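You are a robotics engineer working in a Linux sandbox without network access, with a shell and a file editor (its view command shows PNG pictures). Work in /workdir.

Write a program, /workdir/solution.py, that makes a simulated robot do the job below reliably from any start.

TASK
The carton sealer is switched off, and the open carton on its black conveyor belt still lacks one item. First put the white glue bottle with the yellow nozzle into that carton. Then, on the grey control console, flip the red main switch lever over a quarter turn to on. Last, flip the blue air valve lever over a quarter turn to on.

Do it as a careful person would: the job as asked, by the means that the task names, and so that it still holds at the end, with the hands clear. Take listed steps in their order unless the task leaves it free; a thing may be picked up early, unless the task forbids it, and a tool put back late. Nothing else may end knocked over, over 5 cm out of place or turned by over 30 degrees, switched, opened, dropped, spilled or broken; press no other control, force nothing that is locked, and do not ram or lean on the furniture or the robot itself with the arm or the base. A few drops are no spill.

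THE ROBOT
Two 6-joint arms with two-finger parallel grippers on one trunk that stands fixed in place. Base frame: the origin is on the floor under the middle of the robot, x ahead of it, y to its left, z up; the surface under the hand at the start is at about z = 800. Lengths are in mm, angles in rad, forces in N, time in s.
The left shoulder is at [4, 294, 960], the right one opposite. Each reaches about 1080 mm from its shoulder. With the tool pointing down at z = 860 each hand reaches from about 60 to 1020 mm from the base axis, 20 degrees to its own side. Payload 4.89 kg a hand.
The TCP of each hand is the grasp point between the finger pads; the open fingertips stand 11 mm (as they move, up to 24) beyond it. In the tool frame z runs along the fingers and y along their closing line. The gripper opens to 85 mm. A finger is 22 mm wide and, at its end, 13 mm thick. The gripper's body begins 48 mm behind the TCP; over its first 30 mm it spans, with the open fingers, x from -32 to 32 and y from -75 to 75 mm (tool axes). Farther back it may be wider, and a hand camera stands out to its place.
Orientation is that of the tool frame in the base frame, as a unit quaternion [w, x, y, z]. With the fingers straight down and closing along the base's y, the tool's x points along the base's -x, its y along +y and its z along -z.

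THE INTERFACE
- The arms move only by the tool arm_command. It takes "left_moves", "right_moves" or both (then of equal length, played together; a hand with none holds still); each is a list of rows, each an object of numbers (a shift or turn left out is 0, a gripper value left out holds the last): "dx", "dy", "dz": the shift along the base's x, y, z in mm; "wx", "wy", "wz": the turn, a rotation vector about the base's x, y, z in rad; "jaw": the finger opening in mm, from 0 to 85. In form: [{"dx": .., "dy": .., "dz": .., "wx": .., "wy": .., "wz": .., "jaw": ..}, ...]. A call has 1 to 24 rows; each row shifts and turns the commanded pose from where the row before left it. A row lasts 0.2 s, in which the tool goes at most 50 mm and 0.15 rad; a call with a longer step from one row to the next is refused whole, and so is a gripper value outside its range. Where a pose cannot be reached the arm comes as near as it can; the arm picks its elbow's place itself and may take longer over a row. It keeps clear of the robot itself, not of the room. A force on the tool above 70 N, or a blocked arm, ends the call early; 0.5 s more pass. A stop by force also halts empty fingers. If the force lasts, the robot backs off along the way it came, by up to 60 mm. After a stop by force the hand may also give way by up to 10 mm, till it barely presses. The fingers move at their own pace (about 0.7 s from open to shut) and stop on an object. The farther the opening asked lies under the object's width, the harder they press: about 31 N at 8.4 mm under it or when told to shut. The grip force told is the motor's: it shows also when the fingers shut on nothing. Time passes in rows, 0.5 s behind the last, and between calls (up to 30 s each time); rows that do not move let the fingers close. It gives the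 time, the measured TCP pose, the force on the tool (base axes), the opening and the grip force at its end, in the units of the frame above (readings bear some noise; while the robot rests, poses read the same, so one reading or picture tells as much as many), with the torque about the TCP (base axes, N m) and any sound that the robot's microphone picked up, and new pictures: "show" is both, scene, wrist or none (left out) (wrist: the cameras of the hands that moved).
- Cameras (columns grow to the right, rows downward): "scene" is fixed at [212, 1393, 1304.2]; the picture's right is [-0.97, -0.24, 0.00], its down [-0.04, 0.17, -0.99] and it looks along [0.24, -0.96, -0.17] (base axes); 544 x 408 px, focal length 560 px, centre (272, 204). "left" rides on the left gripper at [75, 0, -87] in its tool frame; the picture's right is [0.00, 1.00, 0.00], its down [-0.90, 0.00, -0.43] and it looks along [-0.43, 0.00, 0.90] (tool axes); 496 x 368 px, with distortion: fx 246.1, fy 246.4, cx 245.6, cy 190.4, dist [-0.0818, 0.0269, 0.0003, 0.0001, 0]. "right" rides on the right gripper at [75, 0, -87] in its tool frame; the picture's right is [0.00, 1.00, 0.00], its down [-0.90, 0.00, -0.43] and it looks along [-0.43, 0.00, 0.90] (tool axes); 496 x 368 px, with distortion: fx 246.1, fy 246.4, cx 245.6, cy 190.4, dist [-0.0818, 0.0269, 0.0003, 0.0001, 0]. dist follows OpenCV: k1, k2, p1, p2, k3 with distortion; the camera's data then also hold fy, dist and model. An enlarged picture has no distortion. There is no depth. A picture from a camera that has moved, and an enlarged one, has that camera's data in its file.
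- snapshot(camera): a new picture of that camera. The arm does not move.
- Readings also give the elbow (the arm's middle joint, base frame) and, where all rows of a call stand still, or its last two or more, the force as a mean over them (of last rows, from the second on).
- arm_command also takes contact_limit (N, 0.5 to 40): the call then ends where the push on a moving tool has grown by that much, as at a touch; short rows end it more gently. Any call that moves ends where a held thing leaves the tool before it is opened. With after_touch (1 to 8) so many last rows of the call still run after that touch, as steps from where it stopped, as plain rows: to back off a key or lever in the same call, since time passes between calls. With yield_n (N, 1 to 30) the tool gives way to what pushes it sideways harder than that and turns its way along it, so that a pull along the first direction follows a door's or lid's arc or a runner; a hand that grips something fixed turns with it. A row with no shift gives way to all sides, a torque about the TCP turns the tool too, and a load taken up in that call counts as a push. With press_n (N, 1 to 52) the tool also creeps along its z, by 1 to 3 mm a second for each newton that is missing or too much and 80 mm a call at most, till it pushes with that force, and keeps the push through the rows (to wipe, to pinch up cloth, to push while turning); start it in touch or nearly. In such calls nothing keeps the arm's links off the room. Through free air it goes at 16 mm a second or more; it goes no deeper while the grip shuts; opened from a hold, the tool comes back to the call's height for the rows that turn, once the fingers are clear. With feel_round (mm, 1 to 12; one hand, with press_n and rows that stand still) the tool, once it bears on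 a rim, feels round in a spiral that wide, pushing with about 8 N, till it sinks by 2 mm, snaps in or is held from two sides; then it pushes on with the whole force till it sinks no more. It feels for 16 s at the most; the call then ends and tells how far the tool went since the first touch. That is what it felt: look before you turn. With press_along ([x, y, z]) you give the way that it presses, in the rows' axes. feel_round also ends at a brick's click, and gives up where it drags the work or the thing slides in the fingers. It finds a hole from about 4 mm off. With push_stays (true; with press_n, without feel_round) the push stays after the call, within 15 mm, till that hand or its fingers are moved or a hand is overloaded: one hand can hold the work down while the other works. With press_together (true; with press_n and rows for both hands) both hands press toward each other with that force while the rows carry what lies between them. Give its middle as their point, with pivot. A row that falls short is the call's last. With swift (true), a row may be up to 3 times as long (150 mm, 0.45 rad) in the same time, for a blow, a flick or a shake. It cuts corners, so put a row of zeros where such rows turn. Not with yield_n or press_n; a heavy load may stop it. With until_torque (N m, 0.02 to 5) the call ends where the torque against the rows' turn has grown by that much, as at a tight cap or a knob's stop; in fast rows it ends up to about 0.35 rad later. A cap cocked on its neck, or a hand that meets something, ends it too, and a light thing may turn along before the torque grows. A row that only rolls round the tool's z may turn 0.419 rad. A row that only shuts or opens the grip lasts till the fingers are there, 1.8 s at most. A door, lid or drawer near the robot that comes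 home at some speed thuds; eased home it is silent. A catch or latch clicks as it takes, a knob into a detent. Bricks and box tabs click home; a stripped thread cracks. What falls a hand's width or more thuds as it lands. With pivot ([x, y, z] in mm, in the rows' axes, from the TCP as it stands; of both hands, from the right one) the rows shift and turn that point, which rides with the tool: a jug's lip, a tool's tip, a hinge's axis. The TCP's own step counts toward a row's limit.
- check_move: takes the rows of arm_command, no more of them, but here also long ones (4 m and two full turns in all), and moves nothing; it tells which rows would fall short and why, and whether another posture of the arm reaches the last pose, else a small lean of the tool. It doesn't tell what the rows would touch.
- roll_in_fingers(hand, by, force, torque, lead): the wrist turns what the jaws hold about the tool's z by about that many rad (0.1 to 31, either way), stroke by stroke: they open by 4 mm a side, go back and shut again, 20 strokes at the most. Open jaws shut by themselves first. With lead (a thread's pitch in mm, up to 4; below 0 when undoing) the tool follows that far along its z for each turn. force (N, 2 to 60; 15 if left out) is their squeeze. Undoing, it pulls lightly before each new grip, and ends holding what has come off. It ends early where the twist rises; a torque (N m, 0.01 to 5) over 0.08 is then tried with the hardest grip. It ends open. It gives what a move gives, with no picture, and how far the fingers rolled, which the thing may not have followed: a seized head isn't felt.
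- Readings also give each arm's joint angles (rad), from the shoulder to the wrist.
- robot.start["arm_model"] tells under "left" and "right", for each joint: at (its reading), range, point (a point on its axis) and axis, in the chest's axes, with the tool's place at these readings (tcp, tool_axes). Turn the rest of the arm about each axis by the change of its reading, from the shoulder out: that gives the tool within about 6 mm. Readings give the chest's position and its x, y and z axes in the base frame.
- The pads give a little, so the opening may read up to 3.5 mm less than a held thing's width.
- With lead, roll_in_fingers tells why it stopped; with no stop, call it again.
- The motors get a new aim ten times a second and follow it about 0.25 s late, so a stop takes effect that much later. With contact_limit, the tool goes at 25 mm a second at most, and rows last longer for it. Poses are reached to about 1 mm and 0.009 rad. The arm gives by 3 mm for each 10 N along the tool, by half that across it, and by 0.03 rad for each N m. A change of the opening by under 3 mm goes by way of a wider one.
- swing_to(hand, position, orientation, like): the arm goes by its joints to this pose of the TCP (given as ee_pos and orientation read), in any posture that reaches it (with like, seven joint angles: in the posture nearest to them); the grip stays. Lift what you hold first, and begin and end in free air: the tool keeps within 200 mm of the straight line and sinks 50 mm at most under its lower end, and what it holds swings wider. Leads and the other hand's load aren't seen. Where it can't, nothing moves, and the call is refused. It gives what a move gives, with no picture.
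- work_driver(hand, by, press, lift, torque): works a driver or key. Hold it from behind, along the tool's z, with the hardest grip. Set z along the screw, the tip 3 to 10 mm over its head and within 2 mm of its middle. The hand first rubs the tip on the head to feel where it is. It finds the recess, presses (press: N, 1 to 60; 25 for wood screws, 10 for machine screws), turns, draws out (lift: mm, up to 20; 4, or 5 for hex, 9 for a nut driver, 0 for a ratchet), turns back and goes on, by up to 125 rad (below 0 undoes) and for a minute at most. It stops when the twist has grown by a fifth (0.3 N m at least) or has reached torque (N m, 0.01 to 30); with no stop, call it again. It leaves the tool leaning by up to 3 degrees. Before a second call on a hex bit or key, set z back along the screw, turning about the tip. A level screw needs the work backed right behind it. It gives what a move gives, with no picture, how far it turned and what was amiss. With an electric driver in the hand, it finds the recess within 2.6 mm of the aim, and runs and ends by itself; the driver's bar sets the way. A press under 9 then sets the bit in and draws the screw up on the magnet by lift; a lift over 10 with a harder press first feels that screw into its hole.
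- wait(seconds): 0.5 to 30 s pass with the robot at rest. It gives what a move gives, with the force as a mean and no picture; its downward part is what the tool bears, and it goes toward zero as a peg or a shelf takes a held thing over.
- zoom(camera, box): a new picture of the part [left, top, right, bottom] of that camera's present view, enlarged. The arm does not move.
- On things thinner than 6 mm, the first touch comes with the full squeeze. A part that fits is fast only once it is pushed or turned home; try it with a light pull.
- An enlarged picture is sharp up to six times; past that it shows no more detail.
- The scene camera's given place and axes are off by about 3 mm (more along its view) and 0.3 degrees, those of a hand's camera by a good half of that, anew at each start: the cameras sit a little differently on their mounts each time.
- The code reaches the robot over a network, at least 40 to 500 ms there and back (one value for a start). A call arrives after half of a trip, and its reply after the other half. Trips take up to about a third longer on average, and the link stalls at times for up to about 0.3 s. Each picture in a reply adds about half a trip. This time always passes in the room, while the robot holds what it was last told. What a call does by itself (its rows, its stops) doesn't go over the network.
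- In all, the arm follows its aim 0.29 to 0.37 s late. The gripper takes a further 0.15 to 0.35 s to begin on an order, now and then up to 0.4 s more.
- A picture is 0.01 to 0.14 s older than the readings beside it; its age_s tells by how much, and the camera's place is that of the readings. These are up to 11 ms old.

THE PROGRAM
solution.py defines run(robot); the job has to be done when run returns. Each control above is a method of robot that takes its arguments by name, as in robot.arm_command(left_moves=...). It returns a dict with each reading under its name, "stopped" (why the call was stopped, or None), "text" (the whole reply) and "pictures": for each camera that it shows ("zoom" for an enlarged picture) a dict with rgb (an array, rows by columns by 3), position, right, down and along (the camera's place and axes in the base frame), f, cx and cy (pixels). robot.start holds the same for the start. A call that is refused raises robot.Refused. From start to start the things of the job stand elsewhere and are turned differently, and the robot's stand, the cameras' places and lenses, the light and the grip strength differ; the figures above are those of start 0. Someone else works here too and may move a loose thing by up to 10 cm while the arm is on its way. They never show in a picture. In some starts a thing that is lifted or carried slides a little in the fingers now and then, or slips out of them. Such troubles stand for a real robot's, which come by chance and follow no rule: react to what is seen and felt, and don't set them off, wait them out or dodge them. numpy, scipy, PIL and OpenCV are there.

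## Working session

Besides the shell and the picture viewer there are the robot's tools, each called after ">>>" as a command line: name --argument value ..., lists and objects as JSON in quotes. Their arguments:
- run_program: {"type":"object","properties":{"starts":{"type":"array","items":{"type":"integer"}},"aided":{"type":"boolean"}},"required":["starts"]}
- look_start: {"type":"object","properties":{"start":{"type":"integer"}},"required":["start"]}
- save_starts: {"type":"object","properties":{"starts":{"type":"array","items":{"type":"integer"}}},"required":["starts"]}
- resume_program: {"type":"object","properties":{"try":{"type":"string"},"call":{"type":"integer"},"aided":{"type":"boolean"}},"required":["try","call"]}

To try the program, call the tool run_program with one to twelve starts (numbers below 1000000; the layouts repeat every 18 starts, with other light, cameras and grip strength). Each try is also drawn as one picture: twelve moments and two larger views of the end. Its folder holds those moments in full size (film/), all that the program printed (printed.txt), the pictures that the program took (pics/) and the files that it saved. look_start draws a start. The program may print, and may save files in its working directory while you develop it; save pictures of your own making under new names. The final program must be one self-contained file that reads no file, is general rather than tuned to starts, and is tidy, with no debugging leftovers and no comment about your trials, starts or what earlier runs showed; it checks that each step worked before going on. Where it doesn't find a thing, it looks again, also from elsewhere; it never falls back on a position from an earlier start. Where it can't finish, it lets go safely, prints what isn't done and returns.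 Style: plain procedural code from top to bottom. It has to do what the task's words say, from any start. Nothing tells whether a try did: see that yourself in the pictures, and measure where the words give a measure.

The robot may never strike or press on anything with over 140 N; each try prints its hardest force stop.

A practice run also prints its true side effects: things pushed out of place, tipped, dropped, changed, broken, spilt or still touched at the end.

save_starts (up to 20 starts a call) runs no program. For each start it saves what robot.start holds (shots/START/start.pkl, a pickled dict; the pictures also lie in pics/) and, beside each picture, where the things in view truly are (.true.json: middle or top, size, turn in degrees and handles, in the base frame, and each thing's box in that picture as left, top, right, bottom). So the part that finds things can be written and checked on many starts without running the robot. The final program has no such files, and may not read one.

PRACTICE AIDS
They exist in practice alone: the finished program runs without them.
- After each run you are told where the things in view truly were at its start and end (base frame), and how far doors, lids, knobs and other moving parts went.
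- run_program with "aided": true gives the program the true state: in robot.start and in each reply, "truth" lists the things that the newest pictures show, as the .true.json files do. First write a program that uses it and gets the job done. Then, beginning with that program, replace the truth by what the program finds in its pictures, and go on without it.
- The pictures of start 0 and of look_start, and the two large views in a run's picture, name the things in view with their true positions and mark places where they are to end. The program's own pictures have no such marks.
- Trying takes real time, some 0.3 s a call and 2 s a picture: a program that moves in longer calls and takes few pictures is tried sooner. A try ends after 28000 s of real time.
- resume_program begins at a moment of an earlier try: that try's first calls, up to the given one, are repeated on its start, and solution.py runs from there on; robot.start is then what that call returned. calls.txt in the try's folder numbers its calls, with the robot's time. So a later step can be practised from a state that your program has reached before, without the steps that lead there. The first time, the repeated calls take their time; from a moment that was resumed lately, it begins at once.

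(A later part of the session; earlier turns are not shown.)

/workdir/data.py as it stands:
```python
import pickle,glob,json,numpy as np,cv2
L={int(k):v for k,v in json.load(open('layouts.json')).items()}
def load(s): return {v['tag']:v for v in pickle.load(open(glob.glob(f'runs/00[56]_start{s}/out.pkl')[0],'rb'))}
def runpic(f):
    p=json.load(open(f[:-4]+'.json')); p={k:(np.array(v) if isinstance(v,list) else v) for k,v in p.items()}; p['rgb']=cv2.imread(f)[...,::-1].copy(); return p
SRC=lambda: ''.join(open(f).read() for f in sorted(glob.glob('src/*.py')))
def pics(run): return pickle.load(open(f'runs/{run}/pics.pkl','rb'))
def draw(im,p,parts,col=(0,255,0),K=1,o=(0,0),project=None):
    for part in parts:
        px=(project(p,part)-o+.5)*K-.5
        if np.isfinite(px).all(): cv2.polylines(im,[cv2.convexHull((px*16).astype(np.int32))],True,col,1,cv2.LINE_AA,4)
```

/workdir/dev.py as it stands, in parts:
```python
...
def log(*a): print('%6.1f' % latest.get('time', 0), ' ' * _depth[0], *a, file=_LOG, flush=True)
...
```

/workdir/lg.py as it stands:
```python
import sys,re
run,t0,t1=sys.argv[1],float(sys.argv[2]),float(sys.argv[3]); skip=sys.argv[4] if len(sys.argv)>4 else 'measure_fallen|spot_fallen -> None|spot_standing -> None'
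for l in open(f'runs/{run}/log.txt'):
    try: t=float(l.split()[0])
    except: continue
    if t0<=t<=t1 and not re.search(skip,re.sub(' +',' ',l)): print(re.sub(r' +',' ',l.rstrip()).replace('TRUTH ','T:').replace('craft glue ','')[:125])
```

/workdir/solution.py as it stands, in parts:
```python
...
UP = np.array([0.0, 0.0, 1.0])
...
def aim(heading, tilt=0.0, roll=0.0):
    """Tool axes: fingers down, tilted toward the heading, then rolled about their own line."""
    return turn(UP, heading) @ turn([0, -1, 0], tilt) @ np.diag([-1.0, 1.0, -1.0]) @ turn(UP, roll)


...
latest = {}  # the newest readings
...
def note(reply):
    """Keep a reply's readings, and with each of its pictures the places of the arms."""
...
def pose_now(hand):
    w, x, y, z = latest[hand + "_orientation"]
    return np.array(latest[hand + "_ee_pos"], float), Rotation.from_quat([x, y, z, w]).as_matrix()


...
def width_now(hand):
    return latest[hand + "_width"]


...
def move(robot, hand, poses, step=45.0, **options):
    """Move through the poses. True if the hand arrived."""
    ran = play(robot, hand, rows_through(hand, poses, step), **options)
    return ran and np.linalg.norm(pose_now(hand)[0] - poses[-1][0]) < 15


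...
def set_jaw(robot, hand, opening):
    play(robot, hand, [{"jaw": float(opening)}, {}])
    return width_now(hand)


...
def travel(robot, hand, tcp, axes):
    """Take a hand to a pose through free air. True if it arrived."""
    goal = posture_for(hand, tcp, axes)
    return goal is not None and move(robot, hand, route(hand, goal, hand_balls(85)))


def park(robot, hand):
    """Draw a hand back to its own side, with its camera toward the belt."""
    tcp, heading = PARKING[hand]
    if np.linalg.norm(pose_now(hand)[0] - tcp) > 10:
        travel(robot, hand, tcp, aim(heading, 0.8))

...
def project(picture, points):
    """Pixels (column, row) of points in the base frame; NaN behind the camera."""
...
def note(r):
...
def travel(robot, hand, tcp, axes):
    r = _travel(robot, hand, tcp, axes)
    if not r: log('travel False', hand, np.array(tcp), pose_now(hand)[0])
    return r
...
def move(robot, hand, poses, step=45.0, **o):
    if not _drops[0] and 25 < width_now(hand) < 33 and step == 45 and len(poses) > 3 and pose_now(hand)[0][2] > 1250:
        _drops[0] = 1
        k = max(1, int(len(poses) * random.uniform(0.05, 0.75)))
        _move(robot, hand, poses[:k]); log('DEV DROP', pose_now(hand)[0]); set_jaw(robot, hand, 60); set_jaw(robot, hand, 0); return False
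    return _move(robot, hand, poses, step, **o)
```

>>> run_program --starts '[41,43,47,50,52,54]' --aided true

```text
start 41: the program ran to its end; ended at 308 s after 148 calls; force stops 0; side effects: none; picture: runs/019_start41/film.png
truly, at the start (base frame, mm): craft glue bottle middle [381.0, 25.0, 887.0], turned -23.0 degrees; main switch middle [640.0, -20.0, 872.0], turned to 0.0 degrees (shut 0.0, open 90.0); air valve middle [640.0, -100.0, 872.0], turned to 0.0 degrees (shut 0.0, open 90.0)
truly, at the end (base frame, mm): craft glue bottle middle [843.0, 253.0, 901.0], turned -149.0 degrees; open carton top [909.0, 166.0, 814.0], turned -64.0 degrees; main switch middle [640.0, -20.0, 872.0], turned to 90.0 degrees (shut 0.0, open 90.0); air valve middle [640.0, -100.0, 872.0], turned to 90.0 degrees (shut 0.0, open 90.0)
truly, parts that move: main switch turns from 0 (shut) to 90 (open) degrees: 0 at the start, 0 to 90 on the way, 90 at the end; air valve turns from 0 (shut) to 90 (open) degrees: 0 at the start, 0 to 90 on the way, 90 at the end; reset button slides from 0 (shut) to 5 (open) mm: -0 at the start, -0 to -0 on the way, -0 at the end; jog button slides from 0 (shut) to 5 (open) mm: -0 at the start, -0 to -0 on the way, -0 at the end; stop button slides from 0 (shut) to 5 (open) mm: -0 at the start, -0 to -0 on the way, -0 at the end; arm button slides from 0 (shut) to 5 (open) mm: -0 at the start, -0 to -0 on the way, -0 at the end; start button slides from 0 (shut) to 5 (open) mm: -0 at the start, -0 to -0 on the way, -0 at the end; counter zero button slides from 0 (shut) to 5 (open) mm: -0 at the start, -0 to -0 on the way, -0 at the end
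Done.

start 43: the program ran to its end; ended at 399 s after 150 calls; force stops 0; side effects: glue was dropped, not set down; picture: runs/019_start43/film.png
truly, at the start (base frame, mm): craft glue bottle middle [379.0, 3.0, 887.0], turned -87.0 degrees; main switch middle [590.0, -70.0, 872.0], turned to 0.0 degrees (shut 0.0, open 90.0); air valve middle [590.0, -150.0, 872.0], turned to 0.0 degrees (shut 0.0, open 90.0); trailing flap of the open carton middle [749.0, 13.0, 1115.0], turned to 3.0 degrees (shut 90.0, open 0.0); light bulb box middle [474.0, 190.0, 859.0], turned -82.0 degrees
truly, at the end (base frame, mm): craft glue bottle middle [544.0, -117.0, 882.0], turned 3.0 degrees; main switch middle [590.0, -70.0, 872.0], turned to 0.1 degrees (shut 0.0, open 90.0); air valve middle [590.0, -150.0, 872.0], turned to 0.1 degrees (shut 0.0, open 90.0)
truly, parts that move: main switch turns from 0 (shut) to 90 (open) degrees: 0 at the start, 0 to 0.3 on the way, 0.1 at the end; air valve turns from 0 (shut) to 90 (open) degrees: 0 at the start, 0 to 0.1 on the way, 0.1 at the end; trailing flap of the open carton turns from 90 (shut) to 0 (open) degrees: 3 at the start, 3 to 3 on the way, 3 at the end; reset button slides from 0 (shut) to 5 (open) mm: -0 at the start, -0 to -0 on the way, -0 at the end; stop button slides from 0 (shut) to 5 (open) mm: -0 at the start, -0 to -0 on the way, -0 at the end; jog button slides from 0 (shut) to 5 (open) mm: -0 at the start, -0 to -0 on the way, -0 at the end; start button slides from 0 (shut) to 5 (open) mm: -0 at the start, -0 to -0 on the way, -0 at the end; arm button slides from 0 (shut) to 5 (open) mm: -0 at the start, -0 to -0 on the way, -0 at the end
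Not done: the glue bottle is not in the carton; the main switch is not on; the air valve is not on.

start 47: the program ran to its end; ended at 386 s after 169 calls; force stops 0; side effects: none; picture: runs/019_start47/film.png
truly, at the start (base frame, mm): craft glue bottle middle [394.0, 261.0, 887.0], turned -56.0 degrees; main switch middle [640.0, -70.0, 872.0], turned to 0.0 degrees (shut 0.0, open 90.0); air valve middle [640.0, -150.0, 872.0], turned to 0.0 degrees (shut 0.0, open 90.0)
truly, at the end (base frame, mm): craft glue bottle middle [882.0, 120.0, 901.0], turned 42.0 degrees; open carton top [989.0, 85.0, 814.0], turned -170.0 degrees; main switch middle [640.0, -70.0, 872.0], turned to 90.0 degrees (shut 0.0, open 90.0); air valve middle [640.0, -150.0, 872.0], turned to 90.0 degrees (shut 0.0, open 90.0)
truly, parts that move: main switch turns from 0 (shut) to 90 (open) degrees: 0 at the start, 0 to 90 on the way, 90 at the end; air valve turns from 0 (shut) to 90 (open) degrees: 0 at the start, 0 to 90 on the way, 90 at the end; reset button slides from 0 (shut) to 5 (open) mm: -0 at the start, -0 to -0 on the way, -0 at the end; stop button slides from 0 (shut) to 5 (open) mm: -0 at the start, -0 to -0 on the way, -0 at the end; jog button slides from 0 (shut) to 5 (open) mm: -0 at the start, -0 to -0 on the way, -0 at the end; start button slides from 0 (shut) to 5 (open) mm: -0 at the start, -0 to -0 on the way, -0 at the end; arm button slides from 0 (shut) to 5 (open) mm: -0 at the start, -0 to -0 on the way, -0 at the end; speed dial turns from 0 (shut) to 90 (open) degrees: 45 at the start, 45 to 45 on the way, 45 at the end
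Done.

start 50: the program ran to its end; ended at 773 s after 322 calls; force stops 0; side effects: none; picture: runs/019_start50/film.png
truly, at the start (base frame, mm): craft glue bottle middle [364.0, 144.0, 887.0], turned -121.0 degrees; main switch middle [590.0, -70.0, 872.0], turned to 0.0 degrees (shut 0.0, open 90.0); air valve middle [590.0, -150.0, 872.0], turned to 0.0 degrees (shut 0.0, open 90.0); reset button middle [505.0, -175.0, 866.0], slid to -0.0 (shut 0.0, open 5.0); jog button middle [505.0, -230.0, 866.0], slid to -0.0 (shut 0.0, open 5.0); stop button middle [505.0, -120.0, 866.0], slid to -0.0 (shut 0.0, open 5.0); arm button middle [505.0, -285.0, 866.0], slid to -0.0 (shut 0.0, open 5.0); speed dial middle [590.0, -225.0, 872.0], turned to 45.0 degrees (shut 0.0, open 90.0); start button middle [505.0, -65.0, 866.0], slid to -0.0 (shut 0.0, open 5.0); counter zero button middle [505.0, -340.0, 866.0], slid to -0.0 (shut 0.0, open 5.0); front emergency stop middle [515.0, -405.0, 886.0], slid to 0.0 (shut 0.0, open 8.0); leading flap of the open carton middle [763.0, 75.0, 1113.0], turned to 17.0 degrees (shut 90.0, open 0.0)
truly, at the end (base frame, mm): craft glue bottle middle [823.0, 262.0, 901.0], turned 45.0 degrees; open carton top [863.0, 202.0, 814.0], turned -128.0 degrees; main switch middle [590.0, -70.0, 872.0], turned to 90.0 degrees (shut 0.0, open 90.0); air valve middle [590.0, -150.0, 872.0], turned to 90.0 degrees (shut 0.0, open 90.0)
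truly, parts that move: main switch turns from 0 (shut) to 90 (open) degrees: 0 at the start, 0 to 90 on the way, 90 at the end; air valve turns from 0 (shut) to 90 (open) degrees: 0 at the start, 0 to 90 on the way, 90 at the end; reset button slides from 0 (shut) to 5 (open) mm: -0 at the start, -0 to -0 on the way, -0 at the end; jog button slides from 0 (shut) to 5 (open) mm: -0 at the start, -0 to -0 on the way, -0 at the end; stop button slides from 0 (shut) to 5 (open) mm: -0 at the start, -0 to -0 on the way, -0 at the end; arm button slides from 0 (shut) to 5 (open) mm: -0 at the start, -0 to -0 on the way, -0 at the end; speed dial turns from 0 (shut) to 90 (open) degrees: 45 at the start, 45 to 45 on the way, 45 at the end; start button slides from 0 (shut) to 5 (open) mm: -0 at the start, -0 to -0 on the way, -0 at the end
Done.

start 52: the program ran to its end; ended at 720 s after 255 calls; force stops 0; side effects: glue was dropped, not set down; picture: runs/019_start52/film.png
truly, at the start (base frame, mm): craft glue bottle middle [250.0, 217.0, 887.0], turned 140.0 degrees; main switch middle [590.0, -70.0, 872.0], turned to 0.0 degrees (shut 0.0, open 90.0); air valve middle [590.0, -150.0, 872.0], turned to 0.0 degrees (shut 0.0, open 90.0)
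truly, at the end (base frame, mm): craft glue bottle middle [463.0, 195.0, 821.0], turned 110.0 degrees; open carton top [903.0, -81.0, 814.0], turned 64.0 degrees; main switch middle [590.0, -70.0, 872.0], turned to 0.0 degrees (shut 0.0, open 90.0); air valve middle [590.0, -150.0, 872.0], turned to 0.0 degrees (shut 0.0, open 90.0)
truly, parts that move: main switch turns from 0 (shut) to 90 (open) degrees: 0 at the start, 0 to 0 on the way, 0 at the end; air valve turns from 0 (shut) to 90 (open) degrees: 0 at the start, 0 to 0 on the way, 0 at the end; reset button slides from 0 (shut) to 5 (open) mm: -0 at the start, -0 to -0 on the way, -0 at the end; stop button slides from 0 (shut) to 5 (open) mm: -0 at the start, -0 to -0 on the way, -0 at the end; jog button slides from 0 (shut) to 5 (open) mm: -0 at the start, -0 to -0 on the way, -0 at the end; start button slides from 0 (shut) to 5 (open) mm: -0 at the start, -0 to -0 on the way, -0 at the end; arm button slides from 0 (shut) to 5 (open) mm: -0 at the start, -0 to -0 on the way, -0 at the end; speed dial turns from 0 (shut) to 90 (open) degrees: 45 at the start, 45 to 45 on the way, 45 at the end
Not done: the glue bottle is not in the carton; the main switch is not on; the air valve is not on.

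start 54: the program ran to its end; ended at 683 s after 286 calls; force stops 0; side effects: none; picture: runs/019_start54/film.png
truly, at the start (base frame, mm): craft glue bottle middle [429.0, 354.0, 887.0], turned 78.0 degrees; main switch middle [590.0, -70.0, 872.0], turned to 0.0 degrees (shut 0.0, open 90.0); air valve middle [590.0, -150.0, 872.0], turned to 0.0 degrees (shut 0.0, open 90.0); reset button middle [505.0, -175.0, 866.0], slid to -0.0 (shut 0.0, open 5.0); jog button middle [505.0, -230.0, 866.0], slid to -0.0 (shut 0.0, open 5.0); stop button middle [505.0, -120.0, 866.0], slid to -0.0 (shut 0.0, open 5.0); light bulb box middle [505.0, 237.0, 859.0], turned -82.0 degrees; arm button middle [505.0, -285.0, 866.0], slid to -0.0 (shut 0.0, open 5.0); leading flap of the open carton middle [801.0, 280.0, 1113.0], turned to 17.0 degrees (shut 90.0, open 0.0); start button middle [505.0, -65.0, 866.0], slid to -0.0 (shut 0.0, open 5.0); speed dial middle [590.0, -225.0, 872.0], turned to 45.0 degrees (shut 0.0, open 90.0); light bulb box middle [510.0, 337.0, 859.0], turned -96.0 degrees; counter zero button middle [505.0, -340.0, 866.0], slid to -0.0 (shut 0.0, open 5.0); front emergency stop middle [515.0, -405.0, 886.0], slid to 0.0 (shut 0.0, open 8.0); back flap of the open carton middle [814.0, 78.0, 1120.0], turned to -3.0 degrees (shut 90.0, open 0.0); box of wood screws middle [510.0, 107.0, 826.0], turned -87.0 degrees
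truly, at the end (base frame, mm): craft glue bottle middle [821.0, 232.0, 901.0], turned 43.0 degrees; open carton top [906.0, 157.0, 814.0], turned 130.0 degrees; main switch middle [590.0, -70.0, 872.0], turned to 90.0 degrees (shut 0.0, open 90.0); air valve middle [590.0, -150.0, 872.0], turned to 90.0 degrees (shut 0.0, open 90.0)
truly, parts that move: main switch turns from 0 (shut) to 90 (open) degrees: 0 at the start, 0 to 90 on the way, 90 at the end; air valve turns from 0 (shut) to 90 (open) degrees: 0 at the start, 0 to 90 on the way, 90 at the end; reset button slides from 0 (shut) to 5 (open) mm: -0 at the start, -0 to -0 on the way, -0 at the end; jog button slides from 0 (shut) to 5 (open) mm: -0 at the start, -0 to -0 on the way, -0 at the end; stop button slides from 0 (shut) to 5 (open) mm: -0 at the start, -0 to -0 on the way, -0 at the end; arm button slides from 0 (shut) to 5 (open) mm: -0 at the start, -0 to -0 on the way, -0 at the end; leading flap of the open carton turns from 90 (shut) to 0 (open) degrees: 17 at the start, 17 to 17 on the way, 17 at the end; start button slides from 0 (shut) to 5 (open) mm: -0 at the start, -0 to -0 on the way, -0 at the end
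Done.
```

```bash
cd /workdir && for s in 43 52 50 54; do echo == $s; python3 lg.py 019_start$s 50 800 'measure_fallen|spot_fallen|spot_standing|flap|plan_rel|NEWPOS|_carton|carton_moved|put_back|choose|lever|width|in hand|cap_in|turn_on|main|air|click|torque|T.*carton|confirm_fallen -> \[|grip_cap -> True|thud' | cut -c1-84 | head -42; done
```

```text
== 43
 68.8 DEV DROP [ 521.8 14.3 1339.2]
 70.8 T:bottle [ 543. -116. 882. 3. 92.]
 75.5 bring_in -> False (1.2s)
 105.5 find_bottle -> (None,[ 544.83 -168.67 882.1 4.71 0. 3.01]) (9.0s)
 120.9 STOP stopped in row 19 (left hand): the force on the tool changed by as muc [
 134.0 STOP stopped in row 18 (left hand): the force on the tool changed by as muc [
 147.5 STOP stopped in row 19 (left hand): the force on the tool changed by as muc [
 152.4 grip_body -> None
 152.4 lay_along_strip -> False
 181.7 find_bottle -> (None,[ 542.16 -168.33 885.23 4.69 0.03 3.04]) (9.1s)
 198.0 STOP stopped in row 20 (left hand): the force on the tool changed by as muc [
 211.3 STOP stopped in row 19 (left hand): the force on the tool changed by as muc [
 224.8 STOP stopped in row 19 (left hand): the force on the tool changed by as muc [
 229.7 grip_body -> None
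 229.7 lay_along_strip -> False
 260.4 find_bottle -> (None,[ 544.68 -169.3 881.97 4.71 0.01 3.02]) (10.3s)
 276.3 STOP stopped in row 19 (left hand): the force on the tool changed by as muc [
 289.7 STOP stopped in row 19 (left hand): the force on the tool changed by as muc [
 303.0 STOP stopped in row 19 (left hand): the force on the tool changed by as muc [
 307.9 grip_body -> None
 307.9 lay_along_strip -> False
 340.2 find_bottle -> (None,[ 545.73 -169.72 879.95 4.67 0.09 1.23]) (11.6s)
 355.6 STOP stopped in row 18 (left hand): the force on the tool changed by as muc [
 368.3 STOP stopped in row 17 (left hand): the force on the tool changed by as muc [
 381.5 STOP stopped in row 18 (left hand): the force on the tool changed by as muc [
 386.2 grip_body -> None
 386.2 lay_along_strip -> False
 387.4 pack_bottle -> False (47.0s)
== 52
 70.8 STOP stopped in row 6 (right hand): the force on the tool changed by as muc [3
 73.1 bring_in -> False
 99.3 find_bottle -> ([248.92 213.98 941. ],None)
 131.2 STOP stopped in row 6 (right hand): the force on the tool changed by as muc [
 133.5 T:bottle [248. 216. 887. 143. 0.]
 133.5 bring_in -> False
 159.8 find_bottle -> ([247.63 214.44 941. ],None)
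 197.4 DEV DROP [ 380. 104.8 1364. ]
 199.3 T:bottle [463. 196. 821. 110. 90.]
 203.6 bring_in -> False (1.6s)
 262.1 confirm_fallen -> None (1.5s)
 288.8 confirm_fallen -> None (2.9s)
 310.1 confirm_fallen -> None (1.8s)
 322.3 find_bottle -> (None,None) (51.4s)
 334.3 shows_bottle_in -> False
 371.4 confirm_fallen -> None (2.4s)
 392.1 confirm_fallen -> None (1.7s)
 414.6 confirm_fallen -> None (2.1s)
 436.6 confirm_fallen -> None (2.7s)
 451.7 travel False left [1150.13 386.41 999.19] [ 419.8 750.1 1298.3]
 451.7 travel False left [1207.45 496.41 1016.93] [ 419.8 750.1 1298.3]
 451.7 travel False left [1150.13 606.41 999.19] [ 419.8 750.1 1298.3]
 451.7 confirm_fallen -> None
 451.7 find_bottle -> (None,None) (53.1s)
 463.6 shows_bottle_in -> False
 500.8 confirm_fallen -> None (2.9s)
 523.7 confirm_fallen -> None (3.4s)
 548.3 confirm_fallen -> None (2.1s)
 568.4 confirm_fallen -> None (3.5s)
 583.5 find_bottle -> (None,None) (55.6s)
 595.0 shows_bottle_in -> False
 640.0 confirm_fallen -> None (2.2s)
 663.8 confirm_fallen -> None (2.0s)
 684.5 confirm_fallen -> None (2.8s)
 698.7 find_bottle -> (None,None) (48.7s)
 710.8 shows_bottle_in -> False
 710.8 pack_bottle -> False (224.0s)
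== 50
 60.6 T:bottle [ 440. 60. 821. -147. 90.]
 62.9 bring_in -> False (1.0s)
 86.4 find_bottle -> (None,[468.3 15.43 819.61 5.26 0.06 -0.13]) (8.9s)
 100.1 STOP stopped in row 16 (left hand): the force on the tool changed by as muc [
 115.5 grip_body -> (0.06,3.14,35)
 118.0 T:bottle [ 441. 61. 1034. -149. 90.]
 120.9 STOP stopped in row 7 (left hand): the held thing left the tool; the comman [
 120.9 T:bottle [303. 8. 821. 36. 90.]
 120.9 travel False left [ 334.49 -18.58 1042. ] [ 334.2 -19.1 1042.3]
 125.2 lay_along_strip -> True
 152.7 find_bottle -> (None,[333.09 -34.65 819.62 5.33 0.01 -0. ]) (7.4s)
 169.7 grip_body -> (0.01,3.14,70)
 172.1 T:bottle [ 303. 9. 1033. 36. 90.]
 174.1 T:bottle [ 336. -73. 1035. 0. 91.]
 176.5 T:bottle [333. -71. 850. 0. 91.]
 179.7 STOP stopped in row 12 (left hand): the force on the tool changed by as muc [
 179.7 T:bottle [335. -73. 821. 0. 91.]
 183.9 lay_along_strip -> True
 212.2 find_bottle -> (None,[ 334.27 -125.36 818.78 4.71 0.03 -0.12]) (6.5s)
 229.4 grip_body -> (0.70,3.14,70)
 233.9 T:bottle [335. -65. 930. -6. 3.]
 235.0 T:bottle [334. -66. 914. -6. 4.]
 237.9 STOP stopped in row 11 (left hand): the force on the tool changed by as muc [
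 237.9 T:bottle [334. -66. 888. -6. 4.]
 239.6 T:bottle [333. -61. 887. -6. 0.]
 241.9 stand_up -> True
 253.2 find_bottle -> ([332.77 -60.3 941. ],None)
 279.4 T:bottle [ 281. -136. 863. -13. 63.]
 280.4 STOP stopped in row 1 (left hand): the held thing left the tool; the comman [
 280.4 T:bottle [ 280. -173. 821. -27. 90.]
 282.5 bring_in -> False
 323.5 confirm_fallen -> None (2.9s)
 359.9 find_bottle -> (None,[ 255.23 -219.21 820.06 4.25 0.02 -0.04]) (38.3s)
 380.7 grip_body -> (0.02,3.14,70)
 383.1 T:bottle [ 278. -171. 1027. -27. 91.]
 384.9 T:bottle [ 335. -71. 1030. 0. 92.]
 387.6 T:bottle [334. -71. 845. 0. 93.]
 390.4 STOP stopped in row 10 (left hand): the force on the tool changed by as muc [
 390.4 T:bottle [335. -71. 821. 0. 93.]
 392.2 T:bottle [336. -71. 821. 0. 90.]
 394.5 lay_along_strip -> True
 426.8 find_bottle -> (None,[ 334.12 -124.66 820.17 4.71 0.03 -0.16]) (9.9s)
== 54
 66.0 DEV DROP [ 453.3 345.7 1297. ]
 67.8 T:bottle [362. 456. 821. 37. 90.]
 71.9 bring_in -> False
 92.7 find_bottle -> (None,[331.61 498.33 824.01 2.24 0.04 0.06]) (6.6s)
 111.0 T:bottle [365. 459. 821. 38. 90.]
 111.0 grip_body -> (0.04,3.14,70)
 113.4 T:bottle [ 364. 459. 1031. 38. 90.]
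 119.1 T:bottle [ 461. 262. 1053. -62. 90.]
 124.7 T:bottle [ 376. -25. 1038. -163. 92.]
 126.4 T:bottle [ 340. -68. 1033. 180. 92.]
 128.9 T:bottle [337. -66. 848. 180. 93.]
 131.8 STOP stopped in row 11 (left hand): the force on the tool changed by as muc [
 131.8 T:bottle [340. -69. 821. 180. 92.]
 136.2 lay_along_strip -> True
 168.2 find_bottle -> (None,[ 339.76 -117.49 821.2 4.71 0.02 0.14]) (9.8s)
 182.1 T:bottle [ 340. -16. 821. -179. 90.]
 186.9 T:bottle [342. 12. 821. 180. 90.]
 201.0 grip_body -> (0.70,3.14,35)
 205.2 T:bottle [ 341. -12. 857. -178. 62.]
 206.2 T:bottle [ 340. -11. 842. -179. 75.]
 208.9 STOP stopped in row 10 (left hand): the force on the tool changed by as muc [
 208.9 T:bottle [342. -11. 821. 180. 90.]
 210.6 T:bottle [ 342. -11. 821. -180. 90.]
 212.8 stand_up -> True
 240.6 find_bottle -> (None,[342.48 -60.24 819.82 4.73 -0.01 0.24]) (7.9s)
 257.5 grip_body -> (0.70,3.14,70)
 262.0 T:bottle [ 340. 4. 938. -177. 1.]
 263.2 T:bottle [ 340. 5. 887. -176. 0.]
 264.4 STOP stopped in row 2 (left hand): the force on the tool changed by as much [
 268.4 stand_up -> True
 279.6 find_bottle -> ([341.18 7.51 941. ],None)
 304.4 T:bottle [ 293. 126. 822. -159. 90.]
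 306.5 T:bottle [ 297. 127. 821. -159. 90.]
 306.5 bring_in -> False
 330.5 find_bottle -> (None,[279.73 176.99 822.22 1.93 0.03 0.04]) (9.1s)
 349.0 T:bottle [ 300. 129. 821. -159. 90.]
 349.0 grip_body -> (0.03,3.14,70)
 351.1 STOP stopped in row 8 (left hand): the held thing left the tool; the comman [
 353.4 T:bottle [ 299. 120. 821. -161. 90.]
 355.6 lay_along_strip -> True
 380.5 find_bottle -> (None,[281.74 170.64 826.73 1.91 0.03 0.05]) (8.5s)
 399.3 grip_body -> (0.03,3.14,70)
```

```bash
cd /workdir && cat > slips.py <<'E'
import glob,re,sys
for d in sorted(glob.glob(f'runs/{sys.argv[1]}_start*')):
    ev=[]; cur=None
    for l in open(d+'/log.txt'):
        l=re.sub(' +',' ',l.strip())
        if 'grip_cap -> True' in l: cur=['cap']
        elif 'grip_body -> (' in l: cur=['body']
        elif cur is not None:
            m=re.search(r'cap_in_hand -> (\S+)',l)
            if m: cur.append(m[1].split('.')[0])
            m=re.search(r'width \w+ ([\d.]+) z ([\d.]+)',l)
            if m and float(m[1])<40: cur.append('w%.0f@%.0f'%(float(m[1]),float(m[2])))
            if 'DEV DROP' in l: cur.append('DEV')
            if 'thud' in l: cur.append('thud')
            m=re.search(r'(bring_in|lay_along_strip|stand_up) -> (\w)',l)
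            if m: ev.append(' '.join(cur)+' '+m[1][:3]+m[2]); cur=None
    if len(ev)>1: print(d[5:],' | '.join(ev))
E
python3 slips.py '01[2-9]' | grep -v ^013; python3 lg.py 019_start50 53 63;  python3 lg.py 019_start54 298 307;  python3 lg.py 019_start54 168 201
```

```text
 53.0 width left 29.1 z 950.8
 53.0 T:bottle in hand [-17.25 0.33 60.41]
 53.0 grip_cap -> True
 53.0 cap_in_hand -> 0.76
 56.0 cap_in_hand -> 1.77
 58.2 cap_in_hand -> 1.16
 60.6 HEARD thud
 60.6 width left 0.0 z 1281.5
 60.6 T:bottle [ 440. 60. 821. -147. 90.]
 62.9 width left 70.7 z 1281.2
 62.9 put_back -> None
 62.9 bring_in -> False (1.0s)
 299.8 cap_in_hand -> -0.91
 302.1 cap_in_hand -> -1.85
 304.4 HEARD thud
 304.4 width left 0.2 z 1281.5
 304.4 T:bottle [ 293. 126. 822. -159. 90.]
 306.5 width left 70.5 z 1281.4
 306.5 T:bottle [ 297. 127. 821. -159. 90.]
 306.5 put_back -> None
 306.5 bring_in -> False
 168.2 confirm_fallen -> [ 339.76 -117.49 821.2 4.71 0.02 0.14] (2.1s)
 168.2 find_bottle -> (None,[ 339.76 -117.49 821.2 4.71 0.02 0.14]) (9.8s)
 182.1 T:bottle [ 340. -16. 821. -179. 90.]
 184.6 width left 29.2 z 827.4
 184.6 T:bottle in hand [41.67 -0.54 41.84]
 186.9 width left 85.2 z 827.2
 186.9 T:bottle [342. 12. 821. 180. 90.]
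 201.0 width left 64.7 z 827.9
 201.0 grip_body -> (0.70,3.14,35)Traceback (most recent call last):
  File "/workdir/slips.py", line 4, in <module>
    for l in open(d+'/log.txt'):
             ~~~~^^^^^^^^^^^^^^
FileNotFoundError: [Errno 2] No such file or directory: 'runs/014_start9/log.txt'
```

```bash
cd /workdir && python3 slips.py '01[25789]'; grep -n "" runs/019_start54/calls.txt | awk '$2>160 && $2<190' | tr '\n' ';'; ls runs/019_start54/film
```

```text
015_start14 cap 1 w12@991 briF | cap -7 w11@989 briF | cap 0 1 0 -1 briT
015_start3 cap 0 w11@991 briF | cap 2 2 2 2 briT
015_start9 cap -4 w22@992 w10@991 briF | cap -3 w12@990 briF | cap 0 0 0 thud w0@1282 briF
017_start9 body layT | body staT | cap 3 w9@994 briF | cap 4 w9@994 briF | cap 6 6 6 7 briT
018_start31 cap -0 w10@992 briF | cap 1 18 briF | cap -0 -0 0 -4 briT
018_start32 cap 3 w12@989 briF | cap -5 -1 -6 -2 briT
018_start35 cap 0 w13@990 briF | cap 0 w25@992 46 w0@992 briF | cap 0 0 0 0 briT
019_start41 cap 0 -0 -0 -0 DEV thud w0@1326 briF | body layT | body staT | cap 2 2 2 3 briT
019_start47 cap 1 1 2 1 DEV thud w0@1317 briF | body w0@865 layT | body staT | cap 4 w14@993 briF | cap 2 3 3 2 briT
019_start50 cap 0 1 1 thud w0@1282 briF | body thud w0@1042 layT | body layT | body staT | cap 1 0 -0 thud w9@1283 w0@1283 briF | body layT | body staT | cap 0 -0 -0 0 DEV thud w0@1359 briF | body w0@865 layT | body staT | cap 2 2 0 2 briT
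019_start52 cap -1 w14@991 briF | cap 6 w13@991 briF | cap 4 4 4 4 DEV thud w0@1364 briF
019_start54 cap -0 -0 -0 -1 DEV thud w0@1297 briF | body layT | body staT | body staT | cap 0 -0 -1 thud w0@1282 briF | body w0@970 layT | body layT | body w0@914 staT | body staT | cap 5 4 5 5 briT
64:64 162.7 s arm_command;65:65 163.9 s arm_command;66:66 164.1 s snapshot;67:67 165.9 s arm_command;68:68 166.0 s snapshot;69:69 168.2 s arm_command;70:70 168.4 s snapshot;71:71 171.6 s arm_command;72:72 175.2 s arm_command;73:73 177.2 s arm_command;74:74 182.1 s arm_command;75:75 184.6 s arm_command;76:76 186.9 s arm_command;00_0s.png
01_32s.png
02_56s.png
03_93s.png
04_126s.png
05_172s.png
06_219s.png
07_280s.png
08_331s.png
09_469s.png
10_576s.png
11_683s.png
```

```bash
cd /workdir && cat > exp.py <<'E'

def bottle(robot):
    r=note(robot.snapshot(camera='scene'))
    for t in r['truth']:
        if t['name']=='craft glue bottle': return np.array(t.get('centre',t.get('top')),float),np.radians(t['yaw']),t.get('tilt',0)
def run(robot):
    note(robot.start); h='left'
    park(robot,'right')
    c,yaw,_=bottle(robot)
    travel(robot,h,[*c[:2],1100],aim(0)); set_jaw(robot,h,70); R=aim(0); out=[]
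    for trial in range(12):
        c,yaw,tilt=bottle(robot)
        if tilt>10: print('fallen'); break
        p=np.array([*c[:2],952.]); step=(50,6)[trial%2]
        move(robot,h,[(p+45*UP,R)]); move(robot,h,[(p,R)],10); set_jaw(robot,h,0)
        move(robot,h,[(p+48*UP,R)],step); s='step %d: '%step
        for k in range(3):
            if width_now(h)<25: s+='lost'; break
            s+='held '
            move(robot,h,[(p+12*UP,R)],10); move(robot,h,[(p+60*UP,R)],step)
        else: s+='held' if width_now(h)>25 else 'lost'
        print(s)
        if width_now(h)>25: move(robot,h,[(p+10*UP,R)],10); move(robot,h,[(p-2*UP,R)],5,contact_limit=3)
        set_jaw(robot,h,70); move(robot,h,[(p+45*UP,R)])
E
cat src/*.py exp.py > solution.py
```

```text
(no output)
```

>>> run_program --starts '[14,50]' --aided true

```text
start 14: the program ran to its end; ended at 302 s after 169 calls; force stops 0; side effects: none; picture: runs/020_start14/film.png
truly, at the start (base frame, mm): craft glue bottle middle [364.0, 144.0, 887.0], turned -121.0 degrees; main switch middle [590.0, -70.0, 872.0], turned to 0.0 degrees (shut 0.0, open 90.0); air valve middle [590.0, -150.0, 872.0], turned to 0.0 degrees (shut 0.0, open 90.0)
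truly, at the end (base frame, mm): craft glue bottle middle [365.0, 144.0, 887.0], turned -117.0 degrees; main switch middle [590.0, -70.0, 872.0], turned to 0.0 degrees (shut 0.0, open 90.0); air valve middle [590.0, -150.0, 872.0], turned to 0.0 degrees (shut 0.0, open 90.0); light bulb box middle [505.0, 238.0, 859.0], turned -82.0 degrees; box of wood screws middle [510.0, 108.0, 826.0], turned -87.0 degrees; light bulb box middle [510.0, 338.0, 859.0], turned -96.0 degrees; start button middle [505.0, -65.0, 866.0], slid to -0.0 (shut 0.0, open 5.0); box of wood screws middle [605.0, 108.0, 826.0], turned -94.0 degrees; box of wood screws middle [605.0, 248.0, 826.0], turned -88.0 degrees; stop button middle [505.0, -120.0, 866.0], slid to -0.0 (shut 0.0, open 5.0); light bulb box middle [610.0, 378.0, 859.0], turned -86.0 degrees; reset button middle [505.0, -175.0, 866.0], slid to -0.0 (shut 0.0, open 5.0); small wax polish tin middle [510.0, 448.0, 836.0], turned -80.0 degrees; leading flap of the open carton middle [763.0, 76.0, 1113.0], turned to 17.0 degrees (shut 90.0, open 0.0); jog button middle [505.0, -230.0, 866.0], slid to -0.0 (shut 0.0, open 5.0); front flap of the open carton middle [769.0, 277.0, 1120.0], turned to -2.0 degrees (shut 90.0, open 0.0)
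truly, parts that move: main switch turns from 0 (shut) to 90 (open) degrees: 0 at the start, 0 to 0 on the way, 0 at the end; air valve turns from 0 (shut) to 90 (open) degrees: 0 at the start, 0 to 0 on the way, 0 at the end; start button slides from 0 (shut) to 5 (open) mm: -0 at the start, -0 to -0 on the way, -0 at the end; stop button slides from 0 (shut) to 5 (open) mm: -0 at the start, -0 to -0 on the way, -0 at the end; leading flap of the open carton turns from 90 (shut) to 0 (open) degrees: 17 at the start, 17 to 17 on the way, 17 at the end; reset button slides from 0 (shut) to 5 (open) mm: -0 at the start, -0 to -0 on the way, -0 at the end; front flap of the open carton turns from 90 (shut) to 0 (open) degrees: -2 at the start, -2 to -2 on the way, -2 at the end; jog button slides from 0 (shut) to 5 (open) mm: -0 at the start, -0 to -0 on the way, -0 at the end
step 50: held held held held
step 6: lost
step 50: held held held held
step 6: held held held held
step 50: lost
step 6: held held held held
step 50: held held held held
step 6: held held held held
step 50: held held held held
step 6: held held held held
step 50: held held held held
step 6: held held held held

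start 50: the program ran to its end; ended at 225 s after 135 calls; force stops 1, the hardest at 70 N; side effects: none; picture: runs/020_start50/film.png
truly, at the start (base frame, mm): craft glue bottle middle [364.0, 144.0, 887.0], turned -121.0 degrees; main switch middle [590.0, -70.0, 872.0], turned to 0.0 degrees (shut 0.0, open 90.0); air valve middle [590.0, -150.0, 872.0], turned to 0.0 degrees (shut 0.0, open 90.0); reset button middle [505.0, -175.0, 866.0], slid to -0.0 (shut 0.0, open 5.0); jog button middle [505.0, -230.0, 866.0], slid to -0.0 (shut 0.0, open 5.0); stop button middle [505.0, -120.0, 866.0], slid to -0.0 (shut 0.0, open 5.0); arm button middle [505.0, -285.0, 866.0], slid to -0.0 (shut 0.0, open 5.0); speed dial middle [590.0, -225.0, 872.0], turned to 45.0 degrees (shut 0.0, open 90.0); start button middle [505.0, -65.0, 866.0], slid to -0.0 (shut 0.0, open 5.0); counter zero button middle [505.0, -340.0, 866.0], slid to -0.0 (shut 0.0, open 5.0); front emergency stop middle [515.0, -405.0, 886.0], slid to 0.0 (shut 0.0, open 8.0); leading flap of the open carton middle [763.0, 75.0, 1113.0], turned to 17.0 degrees (shut 90.0, open 0.0)
truly, at the end (base frame, mm): craft glue bottle middle [363.0, 140.0, 887.0], turned -117.0 degrees; main switch middle [590.0, -70.0, 872.0], turned to 0.0 degrees (shut 0.0, open 90.0); air valve middle [590.0, -150.0, 872.0], turned to 0.0 degrees (shut 0.0, open 90.0); light bulb box middle [505.0, 238.0, 859.0], turned -82.0 degrees; box of wood screws middle [510.0, 108.0, 826.0], turned -87.0 degrees; light bulb box middle [510.0, 338.0, 859.0], turned -96.0 degrees; start button middle [505.0, -65.0, 866.0], slid to -0.0 (shut 0.0, open 5.0); box of wood screws middle [605.0, 108.0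, 826.0], turned -94.0 degrees; box of wood screws middle [605.0, 248.0, 826.0], turned -88.0 degrees; stop button middle [505.0, -120.0, 866.0], slid to -0.0 (shut 0.0, open 5.0); light bulb box middle [610.0, 378.0, 859.0], turned -86.0 degrees; reset button middle [505.0, -175.0, 866.0], slid to -0.0 (shut 0.0, open 5.0); small wax polish tin middle [510.0, 448.0, 836.0], turned -80.0 degrees; jog button middle [505.0, -230.0, 866.0], slid to -0.0 (shut 0.0, open 5.0); leading flap of the open carton middle [763.0, 75.0, 1113.0], turned to 17.0 degrees (shut 90.0, open 0.0); front flap of the open carton middle [769.0, 277.0, 1120.0], turned to -2.0 degrees (shut 90.0, open 0.0)
truly, parts that move: main switch turns from 0 (shut) to 90 (open) degrees: 0 at the start, 0 to 0 on the way, 0 at the end; air valve turns from 0 (shut) to 90 (open) degrees: 0 at the start, 0 to 0 on the way, 0 at the end; reset button slides from 0 (shut) to 5 (open) mm: -0 at the start, -0 to -0 on the way, -0 at the end; jog button slides from 0 (shut) to 5 (open) mm: -0 at the start, -0 to -0 on the way, -0 at the end; stop button slides from 0 (shut) to 5 (open) mm: -0 at the start, -0 to -0 on the way, -0 at the end; arm button slides from 0 (shut) to 5 (open) mm: -0 at the start, -0 to -0 on the way, -0 at the end; speed dial turns from 0 (shut) to 90 (open) degrees: 45 at the start, 45 to 45 on the way, 45 at the end; start button slides from 0 (shut) to 5 (open) mm: -0 at the start, -0 to -0 on the way, -0 at the end
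step 50: lost
step 6: lost
step 50: lost
step 6: held held held held
step 50: lost
step 6: lost
step 50: held held held lost
step 6: held held held held
step 50: lost
step 6: held held held held
step 50: held held held held
step 6: held held held held
```

```bash
cd /workdir && cat > exp.py <<'E'

def run(robot):
    note(robot.start); h='left'; ims=[]
    p,R=pose_now(h); print(p,np.round(R,2).tolist(),width_now(h))
    for k in range(6):
        if k: move(robot,h,[(p+R[:,2]*(0,40,60,80,90,100)[k],R)],5,contact_limit=4)
        r=note(robot.snapshot(camera='left'))
        print(pose_now(h)[0],latest['left_wrist_force'],[(t['centre'],t['yaw'],t.get('tilt')) for t in r['truth'] if t['name']=='craft glue bottle'])
        ims.append(r['pictures']['left']['rgb'])
    cv2.imwrite('m.png',np.vstack([np.hstack(ims[:3]),np.hstack(ims[3:])])[...,::-1])
E
cat src/*.py exp.py > solution.py; cat > v.py <<'E'
from data import *
P=[p for p in pics('019_start52') if 203<p['time']<290 and p['cam']=='left']
print([(p['time'],np.round(p['position'])) for p in P][:9])
exec(SRC())
ims=[]
for p in P[:9]:
    c=np.clip(project(p,np.array([463,196,830.])),[90,90],[496-90,368-90]).astype(int)
    ims.append(cv2.resize(p['rgb'][c[1]-90:c[1]+90,c[0]-90:c[0]+90,::-1],None,fx=2,fy=2))
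cv2.imwrite('view/a.png',np.vstack([np.hstack(ims[:4]),np.hstack(ims[4:8])]))
E
python3 v.py; python3 lg.py 019_start52 203 290 'zzz' | grep "spot_fallen\|measure_f" | cut -c1-90 | head -24
```

```text
[(221.7, array([ 255.,  101., 1388.])), (226.9, array([ 255.,  399., 1387.])), (234.7, array([ 404.,  301., 1390.])), (245.7, array([ 404.,   30., 1384.])), (256.6, array([ 324.,  156., 1128.])), (259.3, array([ 382.,  266., 1139.])), (262.1, array([ 323.,  375., 1127.])), (269.4, array([ 226.,  -80., 1387.])), (283.7, array([ 318.,   36., 1159.]))]
 226.9 measure_fallen -> ([578.99 196.64 851.31 1.65 0.04 2.72],0.43) (1.1s)
 226.9 measure_fallen -> ([587.68 -39.2 877.77 1.69 0.29 1.01],0.38) (1.0s)
 226.9 spot_fallen -> None (4.8s)
 234.7 measure_fallen -> ([572.8 207.78 864.03 1.62 -0.04 2.73],0.43) (1.6s)
 234.7 measure_fallen -> ([475.54 78.02 850.9 5.16 0.19 -0.27],0.38) (1.4s)
 234.7 spot_fallen -> None (7.4s)
 245.7 measure_fallen -> ([520.3 216.07 832.1 4.6 0.1 2.72],0.50) (1.3s)
 245.7 measure_fallen -> ([1267.44 474.42 817. 1.49 -0.06 0.56],0.40)
 245.7 spot_fallen -> [520.3 216.07 832.1 4.6 0.1 2.72] (6.5s)
 262.1 measure_fallen -> ([517.32 218.27 830.61 4.63 0.14 -0.3 ],0.29) (1.4s)
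 269.4 measure_fallen -> ([512.22 193.96 852.44 1.61 0. 0.4 ],0.59) (1.6s)
 269.4 measure_fallen -> ([ 494.38 -396.25 865.73 4.7 0.04 -0.26],0.44) (1.2s)
 269.4 spot_fallen -> [512.22 193.96 852.44 1.61 0. 0.4 ] (10.8s)
 288.8 measure_fallen -> ([515.79 194.58 846.5 1.59 -0.03 0.48],0.48) (2.8s)
```

>>> resume_program --try "019_start54" --call 73 --aided true

```text
start 54: the program ran to its end; ended at 185 s after 11 calls; force stops 0; side effects: none; picture: runs/021_start54/film.png
truly, at the start (base frame, mm): craft glue bottle middle [429.0, 354.0, 887.0], turned 78.0 degrees; main switch middle [590.0, -70.0, 872.0], turned to 0.0 degrees (shut 0.0, open 90.0); air valve middle [590.0, -150.0, 872.0], turned to 0.0 degrees (shut 0.0, open 90.0); reset button middle [505.0, -175.0, 866.0], slid to -0.0 (shut 0.0, open 5.0); jog button middle [505.0, -230.0, 866.0], slid to -0.0 (shut 0.0, open 5.0); stop button middle [505.0, -120.0, 866.0], slid to -0.0 (shut 0.0, open 5.0); light bulb box middle [505.0, 237.0, 859.0], turned -82.0 degrees; arm button middle [505.0, -285.0, 866.0], slid to -0.0 (shut 0.0, open 5.0); leading flap of the open carton middle [801.0, 280.0, 1113.0], turned to 17.0 degrees (shut 90.0, open 0.0); start button middle [505.0, -65.0, 866.0], slid to -0.0 (shut 0.0, open 5.0); speed dial middle [590.0, -225.0, 872.0], turned to 45.0 degrees (shut 0.0, open 90.0); light bulb box middle [510.0, 337.0, 859.0], turned -96.0 degrees; counter zero button middle [505.0, -340.0, 866.0], slid to -0.0 (shut 0.0, open 5.0); front emergency stop middle [515.0, -405.0, 886.0], slid to 0.0 (shut 0.0, open 8.0); back flap of the open carton middle [814.0, 78.0, 1120.0], turned to -3.0 degrees (shut 90.0, open 0.0); box of wood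 screws middle [510.0, 107.0, 826.0], turned -87.0 degrees
truly, at the end (base frame, mm): craft glue bottle middle [339.0, -15.0, 821.0], turned -179.0 degrees; main switch middle [590.0, -70.0, 872.0], turned to 0.0 degrees (shut 0.0, open 90.0); air valve middle [590.0, -150.0, 872.0], turned to 0.0 degrees (shut 0.0, open 90.0); start button middle [505.0, -65.0, 866.0], slid to -0.0 (shut 0.0, open 5.0); stop button middle [505.0, -120.0, 866.0], slid to -0.0 (shut 0.0, open 5.0); reset button middle [505.0, -175.0, 866.0], slid to -0.0 (shut 0.0, open 5.0); box of wood screws middle [510.0, 107.0, 826.0], turned -87.0 degrees; jog button middle [505.0, -230.0, 866.0], slid to -0.0 (shut 0.0, open 5.0); arm button middle [505.0, -285.0, 866.0], slid to -0.0 (shut 0.0, open 5.0); box of wood screws middle [605.0, 107.0, 826.0], turned -94.0 degrees; speed dial middle [590.0, -225.0, 872.0], turned to 45.0 degrees (shut 0.0, open 90.0); light bulb box middle [505.0, 237.0, 859.0], turned -82.0 degrees; box of wood screws middle [605.0, 247.0, 826.0], turned -88.0 degrees; front emergency stop middle [515.0, -405.0, 886.0], slid to 0.0 (shut 0.0, open 8.0); light bulb box middle [517.0, 338.0, 859.0], turned -98.0 degrees
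truly, parts that move: main switch turns from 0 (shut) to 90 (open) degrees: 0 at the start, 0 to 0 on the way, 0 at the end; air valve turns from 0 (shut) to 90 (open) degrees: 0 at the start, 0 to 0 on the way, 0 at the end; reset button slides from 0 (shut) to 5 (open) mm: -0 at the start, -0 to -0 on the way, -0 at the end; jog button slides from 0 (shut) to 5 (open) mm: -0 at the start, -0 to -0 on the way, -0 at the end; stop button slides from 0 (shut) to 5 (open) mm: -0 at the start, -0 to -0 on the way, -0 at the end; arm button slides from 0 (shut) to 5 (open) mm: -0 at the start, -0 to -0 on the way, -0 at the end; leading flap of the open carton turns from 90 (shut) to 0 (open) degrees: 17 at the start, 17 to 17 on the way, 17 at the end; start button slides from 0 (shut) to 5 (open) mm: -0 at the start, -0 to -0 on the way, -0 at the end
[ 339.4 -108.7  916.1] [[0.0, 1.0, -0.0], [0.78, -0.0, 0.63], [0.63, -0.0, -0.78]] 85.3
[ 339.4 -108.7  916.1] [-0.1, 0.3, 0.2] [([339.0, -67.0, 821.0], 180.0, 90)]
[340.3 -84.6 885.3] [1.3, -0.2, -0.3] [([339.0, -15.0, 821.0], -179.0, 90)]
[339.2 -71.1 869.1] [1.0, 1.2, 0.7] [([339.0, -15.0, 821.0], -179.0, 90)]
[339.  -58.2 853.9] [-0.3, -0.1, -0.3] [([339.0, -15.0, 821.0], -179.0, 90)]
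[339.  -52.  846.6] [0.7, 0.1, -0.7] [([339.0, -15.0, 821.0], -179.0, 90)]
[340.3 -46.1 837.9] [0.2, -0.6, -0.9] [([339.0, -15.0, 821.0], -179.0, 90)]
```

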